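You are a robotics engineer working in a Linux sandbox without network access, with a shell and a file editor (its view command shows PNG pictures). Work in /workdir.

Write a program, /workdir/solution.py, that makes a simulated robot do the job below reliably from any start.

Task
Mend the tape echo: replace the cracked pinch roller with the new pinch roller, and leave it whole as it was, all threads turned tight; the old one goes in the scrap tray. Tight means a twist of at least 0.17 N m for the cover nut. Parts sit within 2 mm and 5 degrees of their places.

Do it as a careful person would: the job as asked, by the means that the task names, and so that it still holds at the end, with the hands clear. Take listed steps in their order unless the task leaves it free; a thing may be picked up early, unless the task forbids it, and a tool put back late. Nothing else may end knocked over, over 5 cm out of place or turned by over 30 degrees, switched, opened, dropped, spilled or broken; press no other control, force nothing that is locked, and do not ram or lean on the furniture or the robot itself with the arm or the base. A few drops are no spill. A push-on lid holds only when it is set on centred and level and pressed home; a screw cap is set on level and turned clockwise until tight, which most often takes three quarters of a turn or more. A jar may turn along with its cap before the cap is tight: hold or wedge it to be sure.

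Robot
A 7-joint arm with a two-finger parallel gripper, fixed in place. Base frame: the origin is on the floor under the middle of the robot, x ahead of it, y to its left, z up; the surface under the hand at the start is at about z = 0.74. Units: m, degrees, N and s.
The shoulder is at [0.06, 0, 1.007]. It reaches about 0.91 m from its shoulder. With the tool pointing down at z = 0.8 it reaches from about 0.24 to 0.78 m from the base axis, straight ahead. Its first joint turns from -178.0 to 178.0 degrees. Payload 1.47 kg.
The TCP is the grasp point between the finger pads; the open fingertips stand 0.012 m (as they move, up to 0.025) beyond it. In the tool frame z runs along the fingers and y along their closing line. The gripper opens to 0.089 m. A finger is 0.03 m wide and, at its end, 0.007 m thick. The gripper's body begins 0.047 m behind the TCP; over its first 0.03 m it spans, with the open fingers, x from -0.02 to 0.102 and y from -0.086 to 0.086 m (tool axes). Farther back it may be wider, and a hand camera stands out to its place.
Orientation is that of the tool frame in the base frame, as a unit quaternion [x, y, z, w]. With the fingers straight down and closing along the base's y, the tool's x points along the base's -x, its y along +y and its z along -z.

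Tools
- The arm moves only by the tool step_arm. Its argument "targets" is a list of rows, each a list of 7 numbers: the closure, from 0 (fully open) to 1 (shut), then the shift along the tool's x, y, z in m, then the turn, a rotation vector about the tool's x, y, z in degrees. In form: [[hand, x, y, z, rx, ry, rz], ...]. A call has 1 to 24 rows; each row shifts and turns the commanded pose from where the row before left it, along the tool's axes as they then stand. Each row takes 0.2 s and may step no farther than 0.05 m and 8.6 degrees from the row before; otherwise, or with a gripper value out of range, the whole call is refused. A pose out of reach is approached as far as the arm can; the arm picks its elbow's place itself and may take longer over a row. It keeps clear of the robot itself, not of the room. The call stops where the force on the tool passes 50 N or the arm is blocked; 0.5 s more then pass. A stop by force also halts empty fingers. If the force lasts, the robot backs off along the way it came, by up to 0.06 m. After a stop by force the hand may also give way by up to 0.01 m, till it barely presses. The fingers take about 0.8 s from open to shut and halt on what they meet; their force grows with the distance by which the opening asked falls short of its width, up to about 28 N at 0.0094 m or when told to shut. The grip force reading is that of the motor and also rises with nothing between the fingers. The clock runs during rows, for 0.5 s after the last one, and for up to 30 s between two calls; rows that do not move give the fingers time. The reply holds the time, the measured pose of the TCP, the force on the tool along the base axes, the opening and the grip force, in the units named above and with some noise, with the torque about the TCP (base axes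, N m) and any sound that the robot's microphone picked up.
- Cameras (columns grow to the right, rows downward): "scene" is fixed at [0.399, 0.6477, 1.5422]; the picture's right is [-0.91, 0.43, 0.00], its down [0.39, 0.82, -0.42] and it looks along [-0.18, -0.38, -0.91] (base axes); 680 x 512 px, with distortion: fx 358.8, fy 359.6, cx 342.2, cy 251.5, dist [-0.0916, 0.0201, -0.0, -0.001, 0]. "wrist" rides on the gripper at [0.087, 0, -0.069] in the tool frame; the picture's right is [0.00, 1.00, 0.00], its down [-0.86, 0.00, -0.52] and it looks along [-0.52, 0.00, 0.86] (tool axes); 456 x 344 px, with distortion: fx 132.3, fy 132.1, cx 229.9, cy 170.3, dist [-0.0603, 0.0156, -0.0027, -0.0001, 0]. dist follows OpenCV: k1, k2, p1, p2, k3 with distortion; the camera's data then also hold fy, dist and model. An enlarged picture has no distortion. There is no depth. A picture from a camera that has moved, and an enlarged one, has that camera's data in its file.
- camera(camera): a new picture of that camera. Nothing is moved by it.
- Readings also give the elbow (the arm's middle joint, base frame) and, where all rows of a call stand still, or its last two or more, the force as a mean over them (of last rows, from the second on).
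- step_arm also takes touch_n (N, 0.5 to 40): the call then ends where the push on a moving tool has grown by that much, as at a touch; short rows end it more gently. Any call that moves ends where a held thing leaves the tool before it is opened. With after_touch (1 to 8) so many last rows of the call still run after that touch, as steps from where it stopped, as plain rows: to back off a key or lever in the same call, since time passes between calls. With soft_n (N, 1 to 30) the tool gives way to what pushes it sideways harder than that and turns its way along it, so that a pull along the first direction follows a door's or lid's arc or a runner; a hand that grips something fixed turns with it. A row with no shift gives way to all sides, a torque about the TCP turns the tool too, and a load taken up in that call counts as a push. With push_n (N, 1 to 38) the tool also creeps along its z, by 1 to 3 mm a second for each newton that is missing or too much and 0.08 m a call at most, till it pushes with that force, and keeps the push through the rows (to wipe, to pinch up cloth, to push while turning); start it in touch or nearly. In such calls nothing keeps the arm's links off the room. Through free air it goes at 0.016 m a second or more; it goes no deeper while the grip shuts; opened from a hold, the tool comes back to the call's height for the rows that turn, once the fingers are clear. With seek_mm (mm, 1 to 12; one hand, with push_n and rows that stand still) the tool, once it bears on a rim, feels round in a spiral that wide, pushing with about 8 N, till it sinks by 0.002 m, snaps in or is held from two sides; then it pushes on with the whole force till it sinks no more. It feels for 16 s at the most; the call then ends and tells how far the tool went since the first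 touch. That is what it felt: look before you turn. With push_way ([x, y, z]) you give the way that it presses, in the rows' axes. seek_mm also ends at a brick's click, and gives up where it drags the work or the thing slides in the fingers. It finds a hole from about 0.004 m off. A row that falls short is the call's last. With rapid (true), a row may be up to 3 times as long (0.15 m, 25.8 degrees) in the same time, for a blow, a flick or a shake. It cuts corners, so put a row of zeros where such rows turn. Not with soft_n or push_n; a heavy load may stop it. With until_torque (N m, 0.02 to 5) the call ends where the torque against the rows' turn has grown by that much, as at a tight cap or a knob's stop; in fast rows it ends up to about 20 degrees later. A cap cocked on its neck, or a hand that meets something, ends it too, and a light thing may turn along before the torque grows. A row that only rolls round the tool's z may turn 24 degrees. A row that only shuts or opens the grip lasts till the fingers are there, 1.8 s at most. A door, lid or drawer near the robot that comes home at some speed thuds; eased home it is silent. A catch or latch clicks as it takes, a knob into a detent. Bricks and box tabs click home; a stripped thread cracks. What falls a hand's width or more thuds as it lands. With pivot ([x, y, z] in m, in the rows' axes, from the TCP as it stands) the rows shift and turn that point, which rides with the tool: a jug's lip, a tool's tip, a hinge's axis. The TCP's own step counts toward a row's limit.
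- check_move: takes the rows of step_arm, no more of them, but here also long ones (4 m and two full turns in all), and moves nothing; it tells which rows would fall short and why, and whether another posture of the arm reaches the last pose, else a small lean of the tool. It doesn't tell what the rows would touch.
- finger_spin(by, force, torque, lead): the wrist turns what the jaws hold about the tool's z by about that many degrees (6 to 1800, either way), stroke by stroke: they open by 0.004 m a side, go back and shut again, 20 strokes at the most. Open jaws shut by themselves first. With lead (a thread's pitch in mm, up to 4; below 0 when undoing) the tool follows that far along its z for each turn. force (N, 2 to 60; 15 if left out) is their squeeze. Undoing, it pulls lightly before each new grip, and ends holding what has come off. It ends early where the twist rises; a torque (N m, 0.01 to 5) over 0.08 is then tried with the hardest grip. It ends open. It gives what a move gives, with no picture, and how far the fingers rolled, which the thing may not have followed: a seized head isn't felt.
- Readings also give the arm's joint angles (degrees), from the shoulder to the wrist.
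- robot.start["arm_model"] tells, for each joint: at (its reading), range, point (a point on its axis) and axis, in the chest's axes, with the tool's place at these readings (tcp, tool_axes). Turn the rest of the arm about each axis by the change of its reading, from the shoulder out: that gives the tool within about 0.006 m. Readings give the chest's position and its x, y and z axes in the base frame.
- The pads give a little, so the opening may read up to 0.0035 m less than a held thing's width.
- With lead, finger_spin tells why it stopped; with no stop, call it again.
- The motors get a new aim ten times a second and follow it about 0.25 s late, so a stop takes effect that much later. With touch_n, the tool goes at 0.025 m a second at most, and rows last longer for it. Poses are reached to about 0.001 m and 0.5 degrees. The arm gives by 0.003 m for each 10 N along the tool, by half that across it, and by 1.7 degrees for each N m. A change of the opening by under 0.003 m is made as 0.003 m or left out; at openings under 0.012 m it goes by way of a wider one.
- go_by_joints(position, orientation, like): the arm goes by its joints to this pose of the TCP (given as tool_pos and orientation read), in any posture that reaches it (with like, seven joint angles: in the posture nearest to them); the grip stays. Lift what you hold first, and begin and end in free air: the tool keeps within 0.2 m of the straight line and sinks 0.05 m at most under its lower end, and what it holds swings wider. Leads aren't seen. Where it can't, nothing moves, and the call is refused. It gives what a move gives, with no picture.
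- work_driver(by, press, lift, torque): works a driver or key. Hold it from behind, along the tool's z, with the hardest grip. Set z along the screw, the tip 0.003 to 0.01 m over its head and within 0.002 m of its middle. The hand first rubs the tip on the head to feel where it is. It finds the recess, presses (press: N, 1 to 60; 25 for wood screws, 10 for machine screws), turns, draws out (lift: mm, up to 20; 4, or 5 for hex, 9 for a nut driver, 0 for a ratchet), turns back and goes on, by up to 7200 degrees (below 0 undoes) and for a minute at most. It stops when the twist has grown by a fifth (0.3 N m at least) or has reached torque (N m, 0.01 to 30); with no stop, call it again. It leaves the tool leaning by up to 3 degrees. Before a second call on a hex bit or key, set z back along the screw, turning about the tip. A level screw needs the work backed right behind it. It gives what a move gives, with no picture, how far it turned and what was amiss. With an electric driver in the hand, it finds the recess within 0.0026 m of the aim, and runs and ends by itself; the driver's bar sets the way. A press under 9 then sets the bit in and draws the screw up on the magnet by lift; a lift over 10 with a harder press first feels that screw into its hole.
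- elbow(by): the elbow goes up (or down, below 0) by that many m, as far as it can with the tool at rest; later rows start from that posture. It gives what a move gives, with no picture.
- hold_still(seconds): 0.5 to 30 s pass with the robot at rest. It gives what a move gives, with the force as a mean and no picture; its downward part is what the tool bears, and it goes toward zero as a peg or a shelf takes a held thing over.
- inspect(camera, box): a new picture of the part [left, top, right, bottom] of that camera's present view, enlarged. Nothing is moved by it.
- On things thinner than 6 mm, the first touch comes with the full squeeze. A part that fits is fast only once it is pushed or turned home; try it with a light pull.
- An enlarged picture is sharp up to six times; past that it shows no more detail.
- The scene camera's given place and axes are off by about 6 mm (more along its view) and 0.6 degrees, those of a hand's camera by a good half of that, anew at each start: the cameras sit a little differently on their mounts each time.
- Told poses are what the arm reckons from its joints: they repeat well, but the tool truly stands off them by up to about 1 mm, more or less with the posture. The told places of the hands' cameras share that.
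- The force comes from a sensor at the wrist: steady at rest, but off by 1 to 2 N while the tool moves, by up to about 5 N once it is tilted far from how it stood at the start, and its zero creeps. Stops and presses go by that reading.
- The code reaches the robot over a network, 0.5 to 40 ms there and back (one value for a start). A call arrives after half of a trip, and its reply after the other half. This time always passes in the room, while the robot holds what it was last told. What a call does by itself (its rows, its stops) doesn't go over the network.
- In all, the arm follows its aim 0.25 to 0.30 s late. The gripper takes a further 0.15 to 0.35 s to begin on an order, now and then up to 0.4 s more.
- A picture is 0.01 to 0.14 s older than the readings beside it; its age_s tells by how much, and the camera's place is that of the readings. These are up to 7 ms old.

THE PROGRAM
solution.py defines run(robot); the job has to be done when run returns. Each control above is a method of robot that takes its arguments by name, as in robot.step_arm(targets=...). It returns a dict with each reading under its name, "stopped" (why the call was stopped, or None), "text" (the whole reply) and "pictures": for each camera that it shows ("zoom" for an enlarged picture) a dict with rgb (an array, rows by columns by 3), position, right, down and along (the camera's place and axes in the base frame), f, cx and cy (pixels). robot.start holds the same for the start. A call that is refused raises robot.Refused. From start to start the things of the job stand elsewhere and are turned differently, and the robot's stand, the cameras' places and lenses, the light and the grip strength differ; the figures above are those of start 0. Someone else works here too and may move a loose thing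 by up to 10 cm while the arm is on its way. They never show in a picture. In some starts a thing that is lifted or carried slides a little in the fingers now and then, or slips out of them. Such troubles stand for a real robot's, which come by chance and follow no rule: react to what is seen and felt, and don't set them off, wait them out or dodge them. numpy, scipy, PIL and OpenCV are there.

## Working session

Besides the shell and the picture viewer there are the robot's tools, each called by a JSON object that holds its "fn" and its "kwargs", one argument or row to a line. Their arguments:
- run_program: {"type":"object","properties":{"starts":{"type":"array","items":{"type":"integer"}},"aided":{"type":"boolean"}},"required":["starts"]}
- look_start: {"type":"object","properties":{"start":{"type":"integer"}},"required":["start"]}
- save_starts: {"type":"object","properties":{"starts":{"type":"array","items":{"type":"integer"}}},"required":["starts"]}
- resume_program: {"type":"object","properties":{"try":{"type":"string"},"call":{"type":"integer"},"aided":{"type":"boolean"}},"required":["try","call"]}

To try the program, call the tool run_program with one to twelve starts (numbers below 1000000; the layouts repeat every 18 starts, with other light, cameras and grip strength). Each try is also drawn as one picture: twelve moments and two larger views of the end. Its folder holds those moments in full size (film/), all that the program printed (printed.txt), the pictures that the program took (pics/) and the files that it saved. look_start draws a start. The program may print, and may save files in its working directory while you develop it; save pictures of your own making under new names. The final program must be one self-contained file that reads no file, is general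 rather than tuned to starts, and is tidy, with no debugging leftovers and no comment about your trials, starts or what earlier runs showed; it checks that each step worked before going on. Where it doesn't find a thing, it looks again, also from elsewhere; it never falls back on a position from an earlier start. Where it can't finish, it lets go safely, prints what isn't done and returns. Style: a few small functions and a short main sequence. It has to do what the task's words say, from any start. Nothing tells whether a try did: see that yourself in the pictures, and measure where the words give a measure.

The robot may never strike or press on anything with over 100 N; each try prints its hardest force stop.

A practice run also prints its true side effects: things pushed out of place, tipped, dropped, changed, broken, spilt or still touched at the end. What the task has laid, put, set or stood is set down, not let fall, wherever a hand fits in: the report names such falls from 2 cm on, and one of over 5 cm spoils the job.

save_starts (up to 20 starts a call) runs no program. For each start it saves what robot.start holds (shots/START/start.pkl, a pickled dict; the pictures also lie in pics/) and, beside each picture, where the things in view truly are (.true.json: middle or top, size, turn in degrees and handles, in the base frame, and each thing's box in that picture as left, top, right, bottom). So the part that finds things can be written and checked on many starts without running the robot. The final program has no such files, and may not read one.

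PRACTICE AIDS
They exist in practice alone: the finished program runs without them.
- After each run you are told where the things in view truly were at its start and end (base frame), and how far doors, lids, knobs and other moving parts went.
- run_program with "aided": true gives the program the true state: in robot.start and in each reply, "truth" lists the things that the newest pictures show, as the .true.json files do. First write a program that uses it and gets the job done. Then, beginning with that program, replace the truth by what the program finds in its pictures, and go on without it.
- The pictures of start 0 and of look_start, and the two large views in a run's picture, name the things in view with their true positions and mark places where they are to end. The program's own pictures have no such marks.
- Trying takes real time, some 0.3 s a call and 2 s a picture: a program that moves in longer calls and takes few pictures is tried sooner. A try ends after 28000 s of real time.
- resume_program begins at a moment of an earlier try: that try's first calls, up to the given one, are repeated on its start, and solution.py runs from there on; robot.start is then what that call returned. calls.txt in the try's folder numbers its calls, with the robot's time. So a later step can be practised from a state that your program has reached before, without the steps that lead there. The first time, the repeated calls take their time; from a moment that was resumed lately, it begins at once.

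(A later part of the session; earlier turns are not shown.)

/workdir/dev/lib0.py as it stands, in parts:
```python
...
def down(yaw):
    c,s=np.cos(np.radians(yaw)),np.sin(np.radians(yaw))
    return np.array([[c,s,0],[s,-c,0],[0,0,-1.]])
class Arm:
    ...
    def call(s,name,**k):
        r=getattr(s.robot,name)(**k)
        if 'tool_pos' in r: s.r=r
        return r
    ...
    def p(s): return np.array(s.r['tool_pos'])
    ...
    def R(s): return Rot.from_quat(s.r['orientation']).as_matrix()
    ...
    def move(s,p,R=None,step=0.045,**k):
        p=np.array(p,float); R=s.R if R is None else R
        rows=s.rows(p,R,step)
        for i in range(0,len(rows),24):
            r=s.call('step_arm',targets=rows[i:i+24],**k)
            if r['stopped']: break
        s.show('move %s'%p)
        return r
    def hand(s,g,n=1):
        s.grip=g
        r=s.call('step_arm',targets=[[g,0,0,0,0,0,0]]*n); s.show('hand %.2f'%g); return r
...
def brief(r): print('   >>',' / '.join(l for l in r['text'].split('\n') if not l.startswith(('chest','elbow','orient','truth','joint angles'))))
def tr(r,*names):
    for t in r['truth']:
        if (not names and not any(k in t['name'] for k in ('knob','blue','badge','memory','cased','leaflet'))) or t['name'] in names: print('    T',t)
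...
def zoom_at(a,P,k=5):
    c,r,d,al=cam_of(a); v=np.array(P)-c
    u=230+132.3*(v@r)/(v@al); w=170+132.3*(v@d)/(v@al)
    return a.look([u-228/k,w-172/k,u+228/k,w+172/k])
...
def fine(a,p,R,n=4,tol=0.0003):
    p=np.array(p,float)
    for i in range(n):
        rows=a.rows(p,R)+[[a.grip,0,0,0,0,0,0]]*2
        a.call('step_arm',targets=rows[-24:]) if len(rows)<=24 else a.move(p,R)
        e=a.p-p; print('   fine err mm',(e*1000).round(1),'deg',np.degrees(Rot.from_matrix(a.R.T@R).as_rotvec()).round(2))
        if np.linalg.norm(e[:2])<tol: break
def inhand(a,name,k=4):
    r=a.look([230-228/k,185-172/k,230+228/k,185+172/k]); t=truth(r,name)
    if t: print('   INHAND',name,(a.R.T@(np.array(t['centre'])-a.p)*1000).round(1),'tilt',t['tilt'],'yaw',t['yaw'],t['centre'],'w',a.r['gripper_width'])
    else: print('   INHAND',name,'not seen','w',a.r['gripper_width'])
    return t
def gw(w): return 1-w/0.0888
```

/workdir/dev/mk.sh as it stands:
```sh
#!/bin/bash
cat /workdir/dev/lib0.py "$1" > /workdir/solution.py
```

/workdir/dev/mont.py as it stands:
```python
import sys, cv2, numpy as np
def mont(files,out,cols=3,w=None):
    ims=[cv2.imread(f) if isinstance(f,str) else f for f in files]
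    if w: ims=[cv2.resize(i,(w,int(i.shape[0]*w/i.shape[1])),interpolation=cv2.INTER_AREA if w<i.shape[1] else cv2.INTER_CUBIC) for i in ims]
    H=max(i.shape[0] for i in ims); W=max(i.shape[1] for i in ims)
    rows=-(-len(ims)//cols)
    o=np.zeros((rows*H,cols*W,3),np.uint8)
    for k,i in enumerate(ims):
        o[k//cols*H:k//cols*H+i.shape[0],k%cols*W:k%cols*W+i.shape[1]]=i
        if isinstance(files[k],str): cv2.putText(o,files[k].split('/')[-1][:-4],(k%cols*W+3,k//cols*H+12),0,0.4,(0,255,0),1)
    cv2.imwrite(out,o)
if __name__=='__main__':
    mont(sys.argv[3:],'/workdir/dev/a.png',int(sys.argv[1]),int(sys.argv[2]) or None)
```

{"fn": "resume_program", "kwargs": {
  "try": "004_start0",
  "call": 20,
  "aided": true
}}

```text
start 0: the program ran to its end; ended at 326 s after 71 calls; force stops 0; side effects: echo roller is still touched; picture: runs/007_start0/film.png
truly, at the start (base frame, m): tape echo middle [0.463, 0.444, 0.8], turned -78.0 degrees; new pinch roller middle [0.248, 0.506, 0.747], turned -134.0 degrees; head cover middle [0.428, 0.437, 0.827], turned -78.0 degrees; cover nut middle [0.428, 0.437, 0.855], turned -78.0 degrees; scrap tray top [0.251, 0.636, 0.744], turned 86.0 degrees; tape echo time knob middle [0.375, 0.425, 0.778], turned to 135.0 degrees (shut 0.0, open 270.0); tape echo repeat knob middle [0.384, 0.384, 0.778], turned to 135.0 degrees (shut 0.0, open 270.0); tape echo mix knob middle [0.393, 0.343, 0.778], turned to 135.0 degrees (shut 0.0, open 270.0); scrap tray middle [0.251, 0.636, 0.753], turned 86.0 degrees
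truly, at the end (base frame, m): tape echo middle [0.463, 0.444, 0.8], turned -78.0 degrees; new pinch roller middle [0.433, 0.387, 0.843], turned 138.0 degrees; head cover middle [0.497, 0.451, 0.835], turned -78.0 degrees; roller cap middle [0.505, 0.412, 0.861], turned -78.0 degrees; cover nut middle [0.3, 0.4, 0.747], turned -80.0 degrees; cracked pinch roller middle [0.251, 0.637, 0.751], turned -78.0 degrees; scrap tray top [0.251, 0.636, 0.744], turned 86.0 degrees; tape echo repeat knob middle [0.384, 0.384, 0.778], turned to 135.0 degrees (shut 0.0, open 270.0); tape echo mix knob middle [0.393, 0.343, 0.778], turned to 135.0 degrees (shut 0.0, open 270.0); tape echo time knob middle [0.375, 0.425, 0.778], turned to 135.0 degrees (shut 0.0, open 270.0); memory stick pack middle [0.626, 0.251, 0.748], turned 39.0 degrees; badge tin middle [0.555, 0.18, 0.749], turned -33.0 degrees; cased cassette middle [0.727, 0.333, 0.775], turned 45.0 degrees; scrap tray middle [0.251, 0.636, 0.753], turned 86.0 degrees; blue card box left front ear middle [0.624, 0.128, 0.741], turned to -0.0 degrees (shut 90.0, open 0.0); blue card box left side middle [0.696, 0.2, 0.741], turned to 0.0 degrees (shut 90.0, open 0.0)
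truly, parts that move: tape echo time knob turns from 0 (shut) to 270 (open) degrees: 135 at the start, 135 to 135 on the way, 135 at the end; tape echo repeat knob turns from 0 (shut) to 270 (open) degrees: 135 at the start, 135 to 135 on the way, 135 at the end; tape echo mix knob turns from 0 (shut) to 270 (open) degrees: 135 at the start, 135 to 135 on the way, 135 at the end; blue card box left side turns from 90 (shut) to 0 (open) degrees: 0 at the start, 0 to 0 on the way, 0 at the end; blue card box left front ear turns from 90 (shut) to 0 (open) degrees: -0 at the start, -0 to -0 on the way, -0 at the end; blue card box left back ear turns from 90 (shut) to 0 (open) degrees: 0 at the start, 0 to 0 on the way, 0 at the end; blue card box left lid wing turns from 90 (shut) to 0 (open) degrees: 0 at the start, 0 to 0 on the way, 0 at the end
06.4 p [0.2504, 0.635, 0.8497] yaw 11.9 F [0.2, 0.2, -0.7] M [-0.05, 0.04, 0.02] w 0.0359 gf 0.1 j [62.0, 46.8, 17.8, 69.8, -14.0, 65.7, 68.4]  
move [0.248  0.506  0.8497] | t 309.4 p [0.2482, 0.5067, 0.8501] yaw 100.1 F [0.6, -0.1, -0.1] M [0.0, 0.08, 0.01] w 0.0359 gf 0.0 j [36.4, 25.5, 36.9, 109.5, -19.9, 51.0, -16.9]  
hand 0.55 | t 310.6 p [0.2484, 0.5067, 0.8502] yaw 100.0 F [0.5, -0.1, -0.1] M [-0.01, 0.07, 0.01] w 0.04 gf 0.1 j [36.4, 25.5, 36.9, 109.4, -19.8, 51.0, -16.8]  
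   fine err mm [ 0.1 -0.1  0.1] deg [-0.24 -0.1  -0.02]
move [0.248 0.506 0.767] | t 313.9 p [0.2483, 0.5062, 0.7672] yaw 100.0 F [0.3, 0.0, 0.0] M [0.0, 0.04, 0.01] w 0.04 gf 0.0 j [39.9, 34.6, 31.8, 110.9, -26.3, 41.8, -12.8]  
hand 1.00 | t 315.2 p [0.2483, 0.5061, 0.7672] yaw 100.0 F [0.1, -0.1, 0.2] M [0.0, 0.0, 0.01] w 0.0227 gf 28.2 j [39.9, 34.6, 31.8, 110.9, -26.3, 41.8, -12.8]  
move [0.248 0.506 0.779] | t 317.1 p [0.2474, 0.5061, 0.7787] yaw 100.0 F [0.3, 0.1, 0.0] M [-0.02, 0.03, 0.01] w 0.0227 gf 27.8 j [39.8, 33.2, 32.4, 110.8, -25.7, 43.3, -12.9]  
move [0.248 0.506 0.907] | t 318.3 p [0.2482, 0.5054, 0.9064] yaw 100.0 F [0.8, -0.2, -1.1] M [0.01, 0.11, 0.0] w 0.0227 gf 28.0 j [35.0, 20.7, 39.0, 105.6, -15.3, 59.1, -19.8]  
   INHAND new pinch roller [-0.2 -0.3 19.4] tilt 1 yaw -135.0 [0.248, 0.505, 0.887] w 0.0227
move [0.433  0.3869 0.907 ] | t 321.2 p [0.4331, 0.3884, 0.9067] yaw 12.3 F [0.3, 0.3, -0.8] M [-0.04, 0.06, 0.01] w 0.0227 gf 27.7 j [27.5, 17.2, 20.4, 106.6, -6.7, 57.4, 38.5]  
   fine err mm [-0.3 -0.4 -0.3] deg [-0.02  0.23 -0.29]
   fine err mm [0.1 0.1 0.1] deg [-0.02  0.23  0.17]
   INHAND new pinch roller [-0.  -0.  20.1] tilt 0 yaw 138.0 [0.433, 0.387, 0.855] w 0.0224
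move [0.433  0.3869 0.838 ] | t 325.8 p [0.4335, 0.387, 0.863] yaw 12.2 F [0.3, 0.0, -0.4] M [-0.01, 0.05, 0.01] w 0.0224 gf 27.9 j [28.1, 20.7, 19.6, 109.3, -8.6, 51.6, 39.7] STOP stopped in row 9: the force on the tool changed by as much as was asked; the commanded pose now lies on the row's line, as far along as the tool got
   >> clock: 325.8 / tool_pos: [0.4335, 0.387, 0.863] / force: [0.3, 0.0, -0.4] / moment: [-0.01, 0.05, 0.01] / gripper_width: 0.0224 / grip_force: 27.9 / joints allow a turn about the tool's z of: [140.0, -240.0] / stopped in row 9: the force on the tool changed by as much as was asked; the commanded pose now lies on the row's line, as far along as the tool got
   INHAND new pinch roller [-0.4 -0.1 20. ] tilt 0 yaw 138.0 [0.433, 0.387, 0.843] w 0.0224
```

```bash
cd /workdir; d=$(ls -d runs/* | tail -1); cut -c1-125 $d/printed.txt | grep -v "^hand"; tail -3 $d/calls.txt; python3 dev/mont.py 4 0 $(ls $d/pics/*.png | tail -12 )
```

```text
move [0.4287 0.4367 0.9093] | t 235.4 p [0.4289, 0.4372, 0.9089] yaw -126.2 F [0.0, 0.5, -1.1] M [-0.09, 0.01, 0.01] w 0.024 
move [0.4289 0.4372 0.9089] | t 237.9 p [0.429, 0.4367, 0.9091] yaw 159.9 F [-0.1, 0.0, -0.6] M [0.0, 0.0, 0.01] w 0.024 gf 2
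move [0.429  0.4367 0.9091] | t 240.1 p [0.4294, 0.4368, 0.9095] yaw 102.3 F [0.1, 0.1, -0.6] M [-0.02, 0.03, 0.0] w 0.024 gf
   INHAND cover nut [ 0.2 -0.4 22.5] tilt 2 yaw -79.0 [0.429, 0.437, 0.887] w 0.024
move [0.3  0.4  0.91] | t 242.1 p [0.3, 0.4008, 0.9105] yaw 101.9 F [0.1, 0.4, -0.7] M [-0.08, 0.02, 0.01] w 0.024 gf 27.7 j 
move [0.3   0.4   0.777] | t 243.4 p [0.2993, 0.3998, 0.7755] yaw 101.9 F [-0.1, 0.0, -0.8] M [-0.01, 0.01, 0.0] w 0.024 gf 2
move [0.3   0.4   0.757] | t 245.0 p [0.3001, 0.3995, 0.77] yaw 101.9 F [0.1, -0.1, 0.3] M [-0.01, 0.04, 0.01] w 0.024 gf 27.
move [0.3001 0.3995 0.9199] | t 247.9 p [0.3005, 0.3996, 0.9202] yaw 101.9 F [0.3, 0.2, -0.3] M [-0.04, 0.05, 0.0] w 0.04 gf 
move [0.428  0.437  0.9202] | t 249.8 p [0.4275, 0.4365, 0.9193] yaw 101.9 F [0.1, -0.4, -0.1] M [0.06, 0.03, 0.0] w 0.04 gf 
   fine err mm [ 0.  -0.1 -0.4] deg [-0.07 -0.09  0.34]
move [0.428 0.437 0.85 ] | t 255.3 p [0.4281, 0.4376, 0.8505] yaw 101.9 F [0.2, 0.0, -0.1] M [-0.02, 0.04, 0.02] w 0.0748 gf 
move [0.428 0.437 0.862] | t 258.9 p [0.428, 0.4368, 0.8622] yaw 101.9 F [0.4, 0.2, -1.4] M [-0.04, 0.06, 0.0] w 0.0559 gf 28
move [0.428 0.437 0.92 ] | t 259.9 p [0.4283, 0.4366, 0.9195] yaw 101.9 F [0.2, -0.2, -1.6] M [0.01, 0.03, 0.01] w 0.0559 gf 
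   INHAND head cover [-0.6  0.6 23.5] tilt 0 yaw -78.0 [0.429, 0.436, 0.896] w 0.0559
move [0.4965 0.4516 0.92  ] | t 260.9 p [0.4956, 0.4526, 0.9208] yaw 102.0 F [0.7, -0.1, -0.7] M [0.02, 0.1, 0.0] w 0.0559 gf
move [0.4965 0.4516 0.866 ] | t 261.8 p [0.4974, 0.451, 0.8655] yaw 102.0 F [0.3, 0.0, -1.0] M [-0.02, 0.06, 0.02] w 0.0559 g
move [0.4965 0.4516 0.846 ] | t 263.5 p [0.4971, 0.4514, 0.8584] yaw 102.0 F [0.0, -0.1, 0.6] M [-0.05, 0.1, 0.0] w 0.0559 gf
move [0.4965 0.4516 0.93  ] | t 265.8 p [0.4952, 0.4515, 0.9295] yaw 102.0 F [0.6, 0.1, -0.5] M [-0.04, 0.09, 0.01] w 0.0753 
    T {'name': 'head cover', 'centre': [0.497, 0.451, 0.835], 'size': [0.17, 0.056, 0.042], 'yaw': -78.0, 'tilt': 0, 'foot_to
move [0.433  0.3869 0.9295] | t 268.8 p [0.4334, 0.3872, 0.9303] yaw 11.9 F [0.2, 0.1, -0.3] M [-0.02, 0.04, 0.0] w 0.0756 gf
   fine err mm [-0.  -0.3 -0.5] deg [ 0.24 -0.09 -0.07]
   fine err mm [ 0.1 -0.2  0.3] deg [-0.04  0.34 -0.07]
move [0.433  0.3869 0.858 ] | t 274.6 p [0.4328, 0.3871, 0.8583] yaw 12.4 F [0.2, -0.2, 0.0] M [0.02, 0.03, 0.02] w 0.0343 gf
move [0.433  0.3869 0.87  ] | t 277.6 p [0.4329, 0.3876, 0.8694] yaw 11.9 F [0.0, 0.2, -0.2] M [-0.03, 0.0, 0.0] w 0.0189 gf 
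move [0.433  0.3869 0.908 ] | t 278.3 p [0.4334, 0.3862, 0.9083] yaw 11.9 F [0.3, 0.2, -0.3] M [-0.05, 0.05, 0.02] w 0.0189 g
   INHAND roller cap [-0.3  0.1 22.3] tilt 0 yaw -78.0 [0.433, 0.386, 0.886] w 0.0189
move [0.5048 0.4124 0.908 ] | t 279.5 p [0.5047, 0.413, 0.9073] yaw 11.9 F [0.1, -0.1, -0.5] M [0.0, 0.02, 0.0] w 0.0189 gf 2
move [0.5048 0.4124 0.891 ] | t 280.2 p [0.505, 0.4124, 0.8923] yaw 11.9 F [0.1, 0.4, -0.2] M [-0.06, 0.01, 0.01] w 0.0189 gf
move [0.5048 0.4124 0.871 ] | t 282.0 p [0.5048, 0.4121, 0.8839] yaw 11.9 F [0.2, 0.1, 0.0] M [-0.01, 0.04, 0.01] w 0.0189 gf
   INHAND roller cap [ 0.3  0.2 22.8] tilt 0 yaw -78.0 [0.505, 0.412, 0.861] w 0.034
move [0.5048 0.4124 0.92  ] | t 284.7 p [0.5034, 0.4118, 0.9187] yaw 11.8 F [0.3, 0.2, 0.1] M [-0.04, 0.04, 0.01] w 0.034 gf 
move [0.433  0.3869 0.9187] | t 286.4 p [0.4346, 0.3877, 0.9195] yaw 12.4 F [-0.1, 0.1, -0.2] M [-0.03, 0.0, 0.0] w 0.034 gf 
   fine err mm [-0.6 -1.   0. ] deg [ 0.11  0.01 -0.07]
   fine err mm [0.2 0.4 0. ] deg [ 0.11  0.01 -0.07]
   fine err mm [0.2 0.4 0.1] deg [ 0.11  0.01 -0.07]
   fine err mm [0.2 0.4 0.1] deg [ 0.11  0.01 -0.07]
move [0.433  0.3869 0.843 ] | t 294.5 p [0.4327, 0.3865, 0.8424] yaw 11.9 F [0.0, -0.2, -0.4] M [0.03, 0.0, 0.0] w 0.0367 gf 
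move [0.433  0.3869 0.855 ] | t 297.6 p [0.4334, 0.3868, 0.8556] yaw 11.9 F [-0.4, -0.7, -0.2] M [0.0, 0.07, 0.0] w 0.0227 gf
move [0.433  0.3869 0.913 ] | t 298.6 p [0.4334, 0.3866, 0.9128] yaw 11.9 F [0.0, 0.5, -0.5] M [-0.1, 0.01, 0.0] w 0.0227 gf 
   INHAND cracked pinch roller [-0.2 -0.5 18.8] tilt 0 yaw -78.0 [0.433, 0.387, 0.894] w 0.0227
move [0.251 0.636 0.913] | t 300.7 p [0.2516, 0.6367, 0.914] yaw 11.9 F [0.1, 0.0, -0.2] M [-0.01, 0.04, 0.0] w 0.0227 gf 27.
move [0.251 0.636 0.779] | t 302.2 p [0.2507, 0.6354, 0.7792] yaw 11.9 F [0.4, -0.2, -0.6] M [0.02, 0.07, 0.01] w 0.0227 gf 2
move [0.251 0.636 0.759] | t 304.3 p [0.2517, 0.6366, 0.7705] yaw 11.9 F [0.5, 0.2, 0.3] M [-0.02, 0.09, 0.0] w 0.0227 gf 28.
   INHAND cracked pinch roller [-0.6 -0.6 19.5] tilt 0 yaw -78.0 [0.251, 0.637, 0.751] w 0.0359
move [0.2517 0.6366 0.8505] | t 306.4 p [0.2504, 0.635, 0.8497] yaw 11.9 F [0.2, 0.2, -0.7] M [-0.05, 0.04, 0.02] w 0.0359 gf
move [0.248  0.506  0.8497] | t 309.4 p [0.2482, 0.5067, 0.8501] yaw 100.1 F [0.6, -0.1, -0.1] M [0.0, 0.08, 0.01] w 0.0359 g
   fine err mm [ 0.1 -0.1  0.1] deg [-0.24 -0.1  -0.02]
move [0.248 0.506 0.767] | t 313.9 p [0.2483, 0.5062, 0.7672] yaw 100.0 F [0.3, 0.0, 0.0] M [0.0, 0.04, 0.01] w 0.04 gf 0.0 j
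move [0.248 0.506 0.779] | t 317.1 p [0.2474, 0.5061, 0.7787] yaw 100.0 F [0.3, 0.1, 0.0] M [-0.02, 0.03, 0.01] w 0.0227 gf 2
move [0.248 0.506 0.907] | t 318.3 p [0.2482, 0.5054, 0.9064] yaw 100.0 F [0.8, -0.2, -1.1] M [0.01, 0.11, 0.0] w 0.0227 gf 2
   INHAND new pinch roller [-0.2 -0.3 19.4] tilt 1 yaw -135.0 [0.248, 0.505, 0.887] w 0.0227
move [0.433  0.3869 0.907 ] | t 321.2 p [0.4331, 0.3884, 0.9067] yaw 12.3 F [0.3, 0.3, -0.8] M [-0.04, 0.06, 0.01] w 0.0227 g
   fine err mm [-0.3 -0.4 -0.3] deg [-0.02  0.23 -0.29]
   fine err mm [0.1 0.1 0.1] deg [-0.02  0.23  0.17]
   INHAND new pinch roller [-0.  -0.  20.1] tilt 0 yaw 138.0 [0.433, 0.387, 0.855] w 0.0224
move [0.433  0.3869 0.838 ] | t 325.8 p [0.4335, 0.387, 0.863] yaw 12.2 F [0.3, 0.0, -0.4] M [-0.01, 0.05, 0.01] w 0.0224 gf 
   >> clock: 325.8 / tool_pos: [0.4335, 0.387, 0.863] / force: [0.3, 0.0, -0.4] / moment: [-0.01, 0.05, 0.01] / gripper_width
   INHAND new pinch roller [-0.4 -0.1 20. ] tilt 0 yaw 138.0 [0.433, 0.387, 0.843] w 0.0224
89 323.6 s inspect
90 325.8 s step_arm
91 325.9 s inspect
```

View /workdir/dev/a.png

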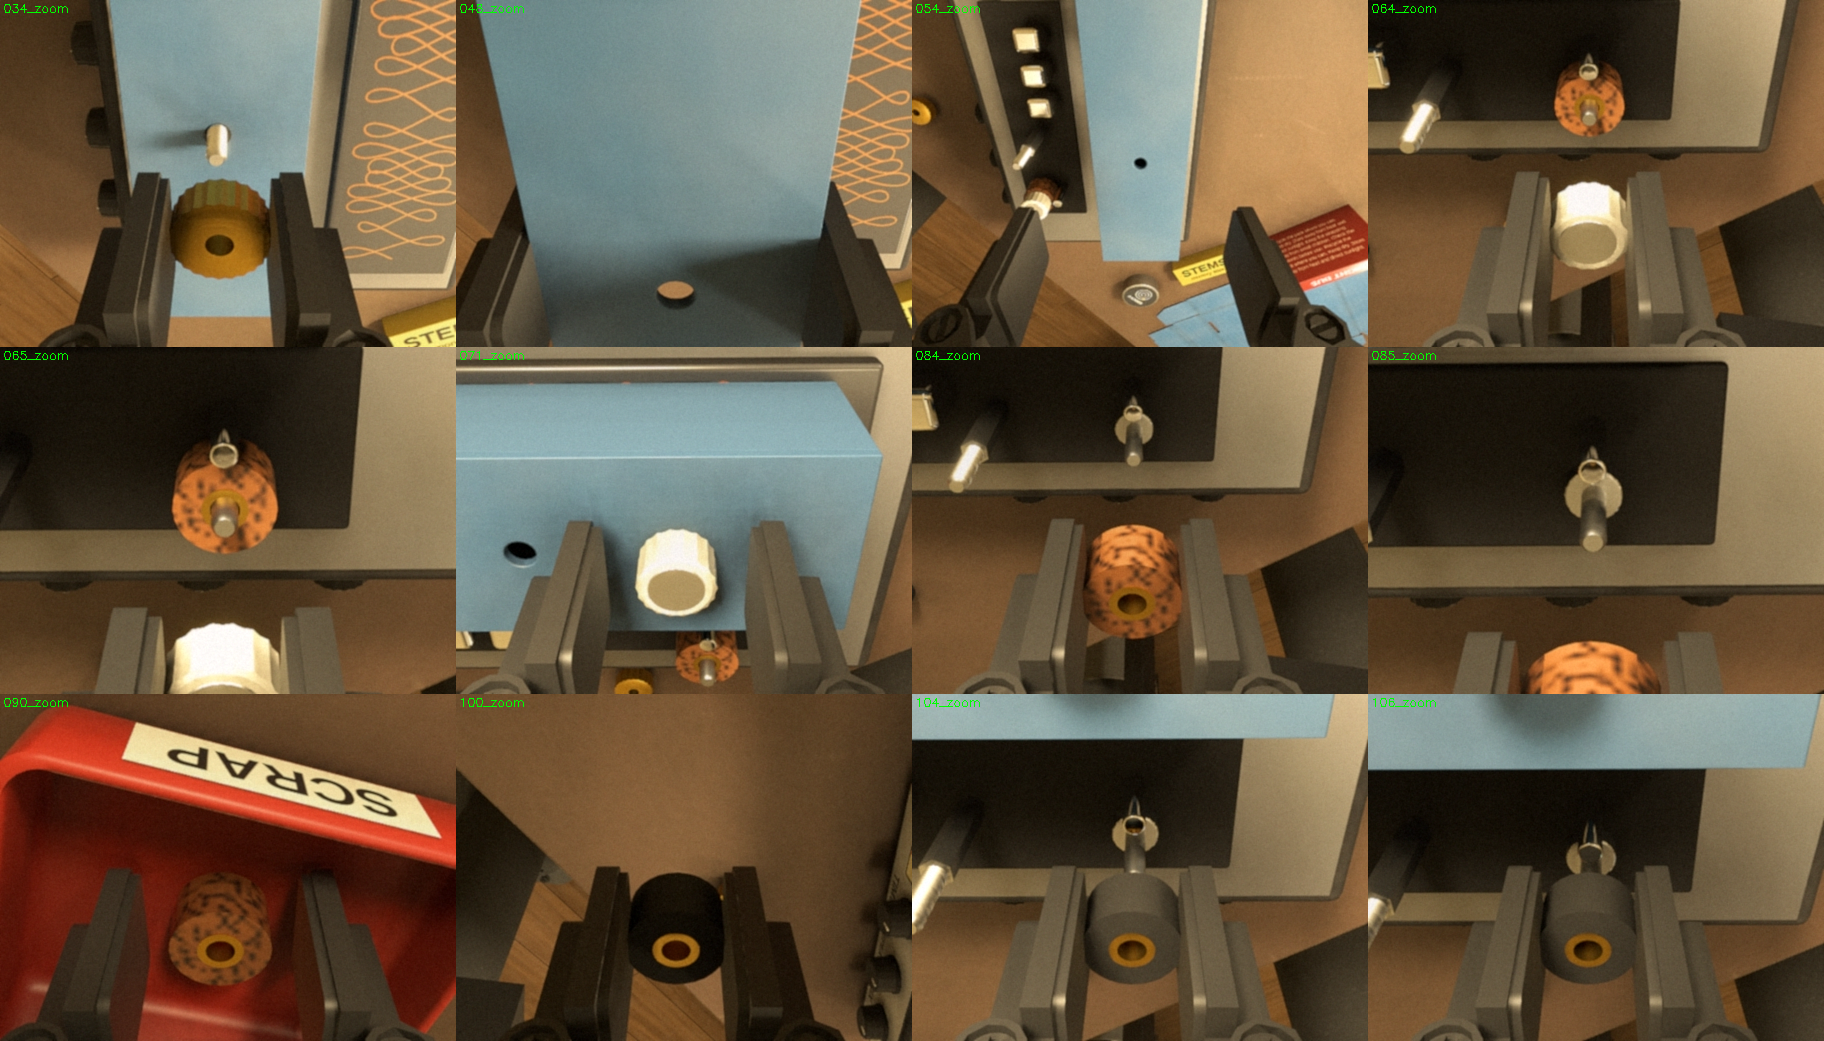

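```bash
cd /workdir; cat > dev/e6.py <<'E'
def run(robot):
    a=Arm(robot); a.grip=1.
    yaw=-78.; stud=np.array([0.428,0.437,0]); c,s=np.cos(np.radians(yaw)),np.sin(np.radians(yaw))
    E=lambda x,y,z: stud+np.array([c*x-s*y,s*x+c*y,z])
    Rc=down(yaw+180); Rr=down(yaw+90); sp=E(0.05,-0.0055,0)
    def pick(p,R,w,name,up=0.03):
        a.move([p[0],p[1],max(a.p[2],p[2]+0.03)],R); a.hand(gw(w)); fine(a,p+[0,0,0.018],R); a.move(p,R,step=0.003,touch_n=4); a.hand(1.)
        a.move(p+[0,0,0.012],R,step=0.002);a.move(p+[0,0,up],R); inhand(a,name)
    still=[[1.,0,0,0,0,0,0]]
    r=a.call('step_arm',targets=still*4,push_n=6,seek_mm=3); brief(r); inhand(a,'new pinch roller')
    r=a.call('step_arm',targets=still*24,push_n=6); brief(r); inhand(a,'new pinch roller')
    a.hand(gw(0.036)); a.move(a.p+[0,0,0.03]); r=zoom_at(a,sp+[0,0,0.83],6); tr(r,'new pinch roller')
    a.move(sp+[0,0,0.92],Rr)
    pick(E(0.04,0.07,0.884),Rr,0.034,'roller cap',0.02)
    a.move(sp+[0,0,0.904],Rr); fine(a,sp+[0,0,0.872],Rr); inhand(a,'roller cap')
    r=a.move(sp+[0,0,0.855],Rr,step=0.002,touch_n=3); brief(r); inhand(a,'roller cap')
    r=a.call('step_arm',targets=still*4,push_n=8,seek_mm=3); brief(r); inhand(a,'roller cap')
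    r=a.call('step_arm',targets=still*10,push_n=15); brief(r); inhand(a,'roller cap')
    r=a.call('step_arm',targets=still*10,push_n=25); brief(r); inhand(a,'roller cap')
    a.hand(gw(0.034)); a.move(a.p+[0,0,0.03]); r=zoom_at(a,sp+[0,0,0.83],6); tr(r,'new pinch roller','roller cap')
    a.move(sp+[0,0,0.93],Rr); a.move(E(0,0.07,0.93),Rc)
    pick(E(0,0.07,0.858),Rc,0.075,'head cover',0.06)
    a.move(E(0,0,0.918),Rc); fine(a,E(0,0,0.895),Rc); fine(a,E(0,0,0.87),Rc); inhand(a,'head cover')
    r=a.move(E(0,0,0.845),Rc,step=0.002,touch_n=4); brief(r); inhand(a,'head cover')
E
dev/mk.sh dev/e6.py
```

```text
(no output)
```

{"fn": "resume_program", "kwargs": {
  "try": "007_start0",
  "call": 90,
  "aided": true
}}

```text
start 0: the program ran to its end; ended at 405 s after 59 calls; force stops 0; side effects: echo cover is still touched; picture: runs/008_start0/film.png
truly, at the start (base frame, m): tape echo middle [0.463, 0.444, 0.8], turned -78.0 degrees; new pinch roller middle [0.248, 0.506, 0.747], turned -134.0 degrees; head cover middle [0.428, 0.437, 0.827], turned -78.0 degrees; cover nut middle [0.428, 0.437, 0.855], turned -78.0 degrees; scrap tray top [0.251, 0.636, 0.744], turned 86.0 degrees; tape echo time knob middle [0.375, 0.425, 0.778], turned to 135.0 degrees (shut 0.0, open 270.0); tape echo repeat knob middle [0.384, 0.384, 0.778], turned to 135.0 degrees (shut 0.0, open 270.0); tape echo mix knob middle [0.393, 0.343, 0.778], turned to 135.0 degrees (shut 0.0, open 270.0); scrap tray middle [0.251, 0.636, 0.753], turned 86.0 degrees
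truly, at the end (base frame, m): tape echo middle [0.463, 0.444, 0.8], turned -78.0 degrees; head cover middle [0.428, 0.436, 0.827], turned -78.0 degrees; cover nut middle [0.3, 0.4, 0.747], turned -80.0 degrees; cracked pinch roller middle [0.251, 0.637, 0.751], turned -78.0 degrees; scrap tray top [0.251, 0.636, 0.744], turned 86.0 degrees; tape echo time knob middle [0.375, 0.425, 0.778], turned to 135.0 degrees (shut 0.0, open 270.0); scrap tray middle [0.251, 0.636, 0.753], turned 86.0 degrees; memory stick pack middle [0.626, 0.251, 0.748], turned 39.0 degrees; badge tin middle [0.555, 0.18, 0.749], turned -33.0 degrees; cased cassette middle [0.727, 0.333, 0.775], turned 45.0 degrees; tape echo leaflet middle [0.687, 0.671, 0.873], turned -30.0 degrees; blue card box left side middle [0.696, 0.2, 0.741], turned to 0.0 degrees (shut 90.0, open 0.0); blue card box left front ear middle [0.624, 0.128, 0.741], turned to -0.0 degrees (shut 90.0, open 0.0); blue card box left back ear middle [0.766, 0.269, 0.741], turned to 0.0 degrees (shut 90.0, open 0.0); blue card box left lid wing middle [0.842, 0.331, 0.741], turned to 0.0 degrees (shut 90.0, open 0.0)
truly, parts that move: tape echo time knob turns from 0 (shut) to 270 (open) degrees: 135 at the start, 135 to 135 on the way, 135 at the end; tape echo repeat knob turns from 0 (shut) to 270 (open) degrees: 135 at the start, 135 to 135 on the way, 135 at the end; tape echo mix knob turns from 0 (shut) to 270 (open) degrees: 135 at the start, 135 to 135 on the way, 135 at the end; blue card box left side turns from 90 (shut) to 0 (open) degrees: 0 at the start, 0 to 0 on the way, 0 at the end; blue card box left front ear turns from 90 (shut) to 0 (open) degrees: -0 at the start, -0 to -0 on the way, -0 at the end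; blue card box left back ear turns from 90 (shut) to 0 (open) degrees: 0 at the start, 0 to 0 on the way, 0 at the end; blue card box left lid wing turns from 90 (shut) to 0 (open) degrees: 0 at the start, 0 to 0 on the way, 0 at the end
 yaw 101.9 F [0.3, -0.1, -0.3] M [0.01, 0.05, 0.01] w 0.0756 gf 0.0 j [24.8, 36.8, 30.6, 76.5, -18.5, 71.8, -45.8]  
   fine err mm [ 0.1 -0.5 -0.2] deg [ 0.16  0.02 -0.07]
   fine err mm [ 0.1 -0.4 -0.1] deg [ 0.16  0.02 -0.07]
   fine err mm [-0.5  0.1  0.3] deg [-0.16 -0.02  0.18]
   fine err mm [ 0.2 -0.3  0.2] deg [-0.16 -0.02  0.18]
move [0.4965 0.4516 0.858 ] | t 388.6 p [0.4966, 0.4521, 0.8579] yaw 101.8 F [0.6, 0.3, -0.3] M [-0.05, 0.08, 0.01] w 0.0756 gf 0.1 j [25.0, 40.5, 28.9, 82.4, -20.6, 62.5, -44.1]  
hand 1.00 | t 390.9 p [0.4967, 0.4521, 0.8579] yaw 101.8 F [0.2, 0.0, 0.0] M [0.14, 0.02, 0.01] w 0.0559 gf 27.5 j [25.0, 40.5, 28.9, 82.4, -20.6, 62.5, -44.1]  
move [0.4965 0.4516 0.87  ] | t 392.9 p [0.4964, 0.4511, 0.8696] yaw 101.8 F [0.4, 0.3, -1.1] M [-0.05, 0.06, 0.0] w 0.0559 gf 28.1 j [24.8, 39.6, 29.2, 82.0, -20.2, 63.8, -44.4]  
move [0.4965 0.4516 0.918 ] | t 393.8 p [0.4951, 0.4516, 0.9172] yaw 102.3 F [0.1, 0.3, -1.1] M [-0.06, 0.02, 0.02] w 0.0559 gf 27.4 j [24.7, 36.4, 30.1, 79.2, -18.9, 69.0, -45.6]  
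   INHAND head cover [-1.8  0.4 23.2] tilt 1 yaw -77.0 [0.496, 0.45, 0.894] w 0.0559
move [0.428 0.437 0.918] | t 395.0 p [0.4294, 0.4361, 0.9187] yaw 102.1 F [0.2, 0.4, -1.4] M [-0.05, 0.03, 0.0] w 0.0559 gf 26.8 j [21.8, 25.1, 33.2, 96.3, -14.8, 63.0, -42.7]  
   fine err mm [-0.6  0.3 -0.2] deg [ 0.04  0.41 -0.39]
   fine err mm [0.5 0.9 0.4] deg [-0.14 -0.18  0.09]
   fine err mm [-0.4 -0.7 -0.1] deg [0.32 0.03 0.09]
   fine err mm [ 0.2  0.2 -0.1] deg [-0.14 -0.18  0.09]
   fine err mm [-0.3 -0.2  0.1] deg [0.13 0.34 0.18]
   fine err mm [-0.2 -0.1 -0.1] deg [-0.34  0.13 -0.39]
   INHAND head cover [-1.9 -0.1 22.9] tilt 0 yaw -78.0 [0.428, 0.435, 0.847] w 0.0559
move [0.428 0.437 0.845] | t 405.1 p [0.428, 0.4379, 0.85] yaw 102.1 F [0.2, 0.7, 0.8] M [-0.19, 0.06, 0.0] w 0.0559 gf 27.8 j [23.4, 30.2, 31.0, 100.8, -18.5, 54.1, -40.2] STOP stopped in row 13: the force on the tool changed by as much as was asked; the commanded pose now lies on the row's line, as far along as the tool got
   >> clock: 405.1 / tool_pos: [0.428, 0.4379, 0.85] / force: [0.2, 0.7, 0.8] / moment: [-0.19, 0.06, 0.0] / gripper_width: 0.0559 / grip_force: 27.8 / joints allow a turn about the tool's z of: [230.0, -160.0] / stopped in row 13: the force on the tool changed by as much as was asked; the commanded pose now lies on the row's line, as far along as the tool got
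   INHAND head cover [-1.9 -0.4 23. ] tilt 0 yaw -78.0 [0.428, 0.436, 0.827] w 0.0559
```

```bash
cd /workdir; d=$(ls -d runs/* | tail -1); grep -E ">>|INHAND|  T " $d/printed.txt | sed -e 's/joints allow[^]]*]//' | cut -c1-420 | head -24; tail -3 $d/calls.txt; python3 dev/mont.py 4 0 $(ls $d/pics/*.png | tail -14 )
```

```text
   >> clock: 333.8 / tool_pos: [0.4329, 0.3861, 0.8432] / force: [1.0, 0.6, 0.7] / mean force: [-0.39, -0.54, 4.38] / moment: [0.0, 0.09, 0.01] / gripper_width: 0.0224 / grip_force: 27.3 /  / the tool went since the first touch: [-0.0008, -0.0007, 0.0] / stopped in row 4: it sank and bears again, or is held from two sides; the commanded pose is now the measured one
   INHAND new pinch roller [-1.   0.1 20.2] tilt 1 yaw 138.0 [0.432, 0.386, 0.823] w 0.0224
   >> clock: 339.2 / tool_pos: [0.4332, 0.3864, 0.8431] / force: [-1.1, -1.5, 5.7] / mean force: [-1.03, -1.37, 5.74] / moment: [-0.06, 0.12, 0.01] / gripper_width: 0.0224 / grip_force: 28.3 / 
   INHAND new pinch roller [-0.2 -0.4 20.1] tilt 1 yaw 138.0 [0.433, 0.387, 0.823] w 0.0224
    T {'name': 'new pinch roller', 'centre': [0.433, 0.387, 0.823], 'size': [0.023, 0.023, 0.014], 'yaw': 138.0, 'tilt': 0, 'foot_top_z': [0.816, 0.83]}
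   INHAND roller cap [ 1.4 -0.4 22.7] tilt 1 yaw -78.0 [0.506, 0.414, 0.881] w 0.0189
   INHAND roller cap [ 1.8 -0.6 21.7] tilt 0 yaw -78.0 [0.435, 0.388, 0.85] w 0.0189
   >> clock: 362.7 / tool_pos: [0.4334, 0.3871, 0.8651] / force: [0.5, -0.2, 0.6] / moment: [0.02, 0.1, 0.01] / gripper_width: 0.0189 / grip_force: 28.4 /  / stopped in row 6: the force on the tool changed by as much as was asked; the commanded pose now lies on the row's line, as far along as the tool got
   INHAND roller cap [ 1.4  0.4 22.1] tilt 0 yaw -78.0 [0.435, 0.387, 0.843] w 0.0189
   >> clock: 367.9 / tool_pos: [0.4311, 0.3866, 0.8595] / force: [0.5, 0.0, 1.2] / mean force: [0.64, -0.69, 6.75] / moment: [-0.04, 0.08, 0.01] / gripper_width: 0.0189 / grip_force: 28.3 /  / the tool went since the first touch: [-0.0027, -0.0008, -0.0057] / stopped in row 4: it sank and bears again, or is held from two sides; the commanded pose is now the measured one
   INHAND roller cap [ 1.6 -0.1 22.5] tilt 2 yaw -79.0 [0.433, 0.387, 0.837] w 0.0189
   >> clock: 370.5 / tool_pos: [0.4312, 0.3862, 0.858] / force: [-4.7, -6.4, 14.9] / mean force: [-4.2, -5.56, 13.48] / moment: [-0.14, 0.19, 0.0] / gripper_width: 0.0189 / grip_force: 27.9 /  / heard: snap
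   INHAND roller cap [ 1.5 -0.5 22. ] tilt 0 yaw -79.0 [0.433, 0.387, 0.836] w 0.0189
   >> clock: 373.1 / tool_pos: [0.4324, 0.3865, 0.8547] / force: [-7.5, -9.7, 24.3] / mean force: [-7.11, -9.06, 22.86] / moment: [-0.27, 0.16, -0.01] / gripper_width: 0.0189 / grip_force: 28.1 / 
   INHAND roller cap [ 0.3 -0.4 18.7] tilt 0 yaw -79.0 [0.433, 0.387, 0.836] w 0.0189
    T {'name': 'new pinch roller', 'centre': [0.433, 0.387, 0.823], 'size': [0.023, 0.023, 0.014], 'yaw': 138.0, 'tilt': 0, 'foot_top_z': [0.816, 0.83]}
    T {'name': 'roller cap', 'centre': [0.433, 0.387, 0.836], 'size': [0.019, 0.019, 0.011], 'yaw': -79.0, 'tilt': 0, 'foot_top_z': [0.831, 0.842]}
   INHAND head cover [-1.8  0.4 23.2] tilt 1 yaw -77.0 [0.496, 0.45, 0.894] w 0.0559
   INHAND head cover [-1.9 -0.1 22.9] tilt 0 yaw -78.0 [0.428, 0.435, 0.847] w 0.0559
   >> clock: 405.1 / tool_pos: [0.428, 0.4379, 0.85] / force: [0.2, 0.7, 0.8] / moment: [-0.19, 0.06, 0.0] / gripper_width: 0.0559 / grip_force: 27.8 /  / stopped in row 13: the force on the tool changed by as much as was asked; the commanded pose now lies on the row's line, as far along as the tool got
   INHAND head cover [-1.9 -0.4 23. ] tilt 0 yaw -78.0 [0.428, 0.436, 0.827] w 0.0559
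147 401.9 s inspect
148 405.1 s step_arm
149 405.2 s inspect
```

View /workdir/dev/a.png

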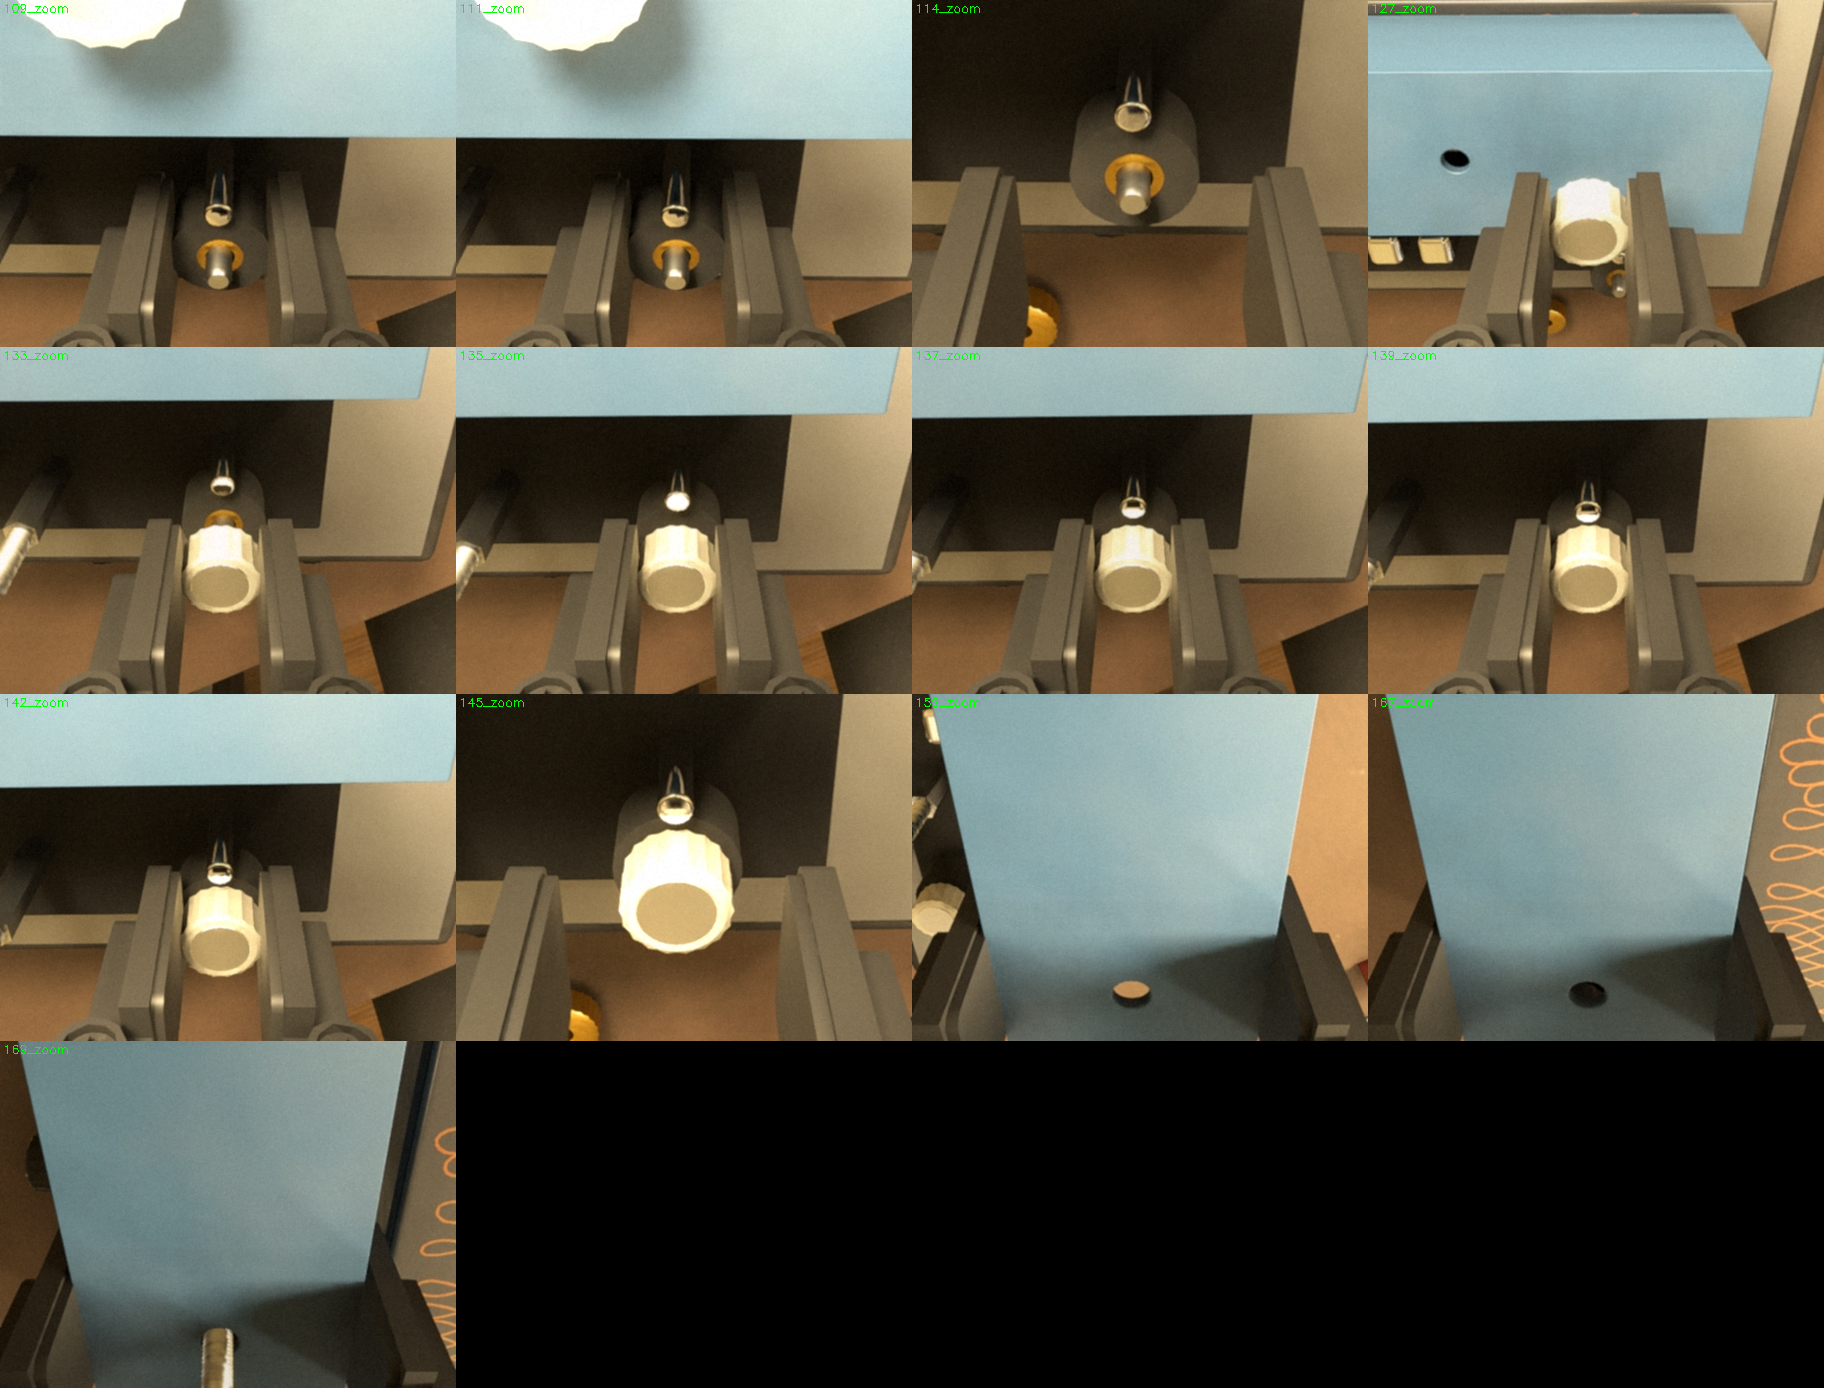

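```bash
cd /workdir; cat > dev/e7.py <<'E'
def run(robot):
    a=Arm(robot); a.grip=1.
    yaw=-78.; stud=np.array([0.428,0.437,0]); c,s=np.cos(np.radians(yaw)),np.sin(np.radians(yaw))
    E=lambda x,y,z: stud+np.array([c*x-s*y,s*x+c*y,z])
    Rc=down(yaw+180)
    def pick(p,R,w,name,up=0.03):
        a.move([p[0],p[1],max(a.p[2],p[2]+0.03)],R); a.hand(gw(w)); fine(a,p+[0,0,0.018],R); a.move(p,R,step=0.003,touch_n=4); a.hand(1.)
        a.move(p+[0,0,0.012],R,step=0.002);a.move(p+[0,0,up],R); inhand(a,name)
    still=[[1.,0,0,0,0,0,0]]
    a.hand(gw(0.075)); a.move(a.p+[0,0,0.06])
    pick(np.array([0.3,0.4,0.767]),Rc,0.04,'cover nut',0.14)
    a.move(E(0,0,0.907),Rc); fine(a,E(0,0,0.892),Rc); inhand(a,'cover nut')
    r=a.move(E(0,0,0.87),Rc,step=0.002,touch_n=3); brief(r); inhand(a,'cover nut')
    r=a.call('step_arm',targets=still*4,push_n=4,seek_mm=3); brief(r); inhand(a,'cover nut')
    for i in range(5):
        r=a.call('finger_spin',by=720,lead=1.0,torque=0.25); brief(r); inhand(a,'cover nut')
        if r['stopped']: break
    a.hand(1.)
    for i in range(12):
        r=a.call('step_arm',targets=[[1,0,0,0,0,0,-0.5]]+still*2); print('   >> undo',r['moment'],r['force'], 'yaw %.1f'%np.degrees(np.arctan2(a.R[1,0],a.R[0,0])))
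    inhand(a,'cover nut')
E
dev/mk.sh dev/e7.py
```

```text
(no output)
```

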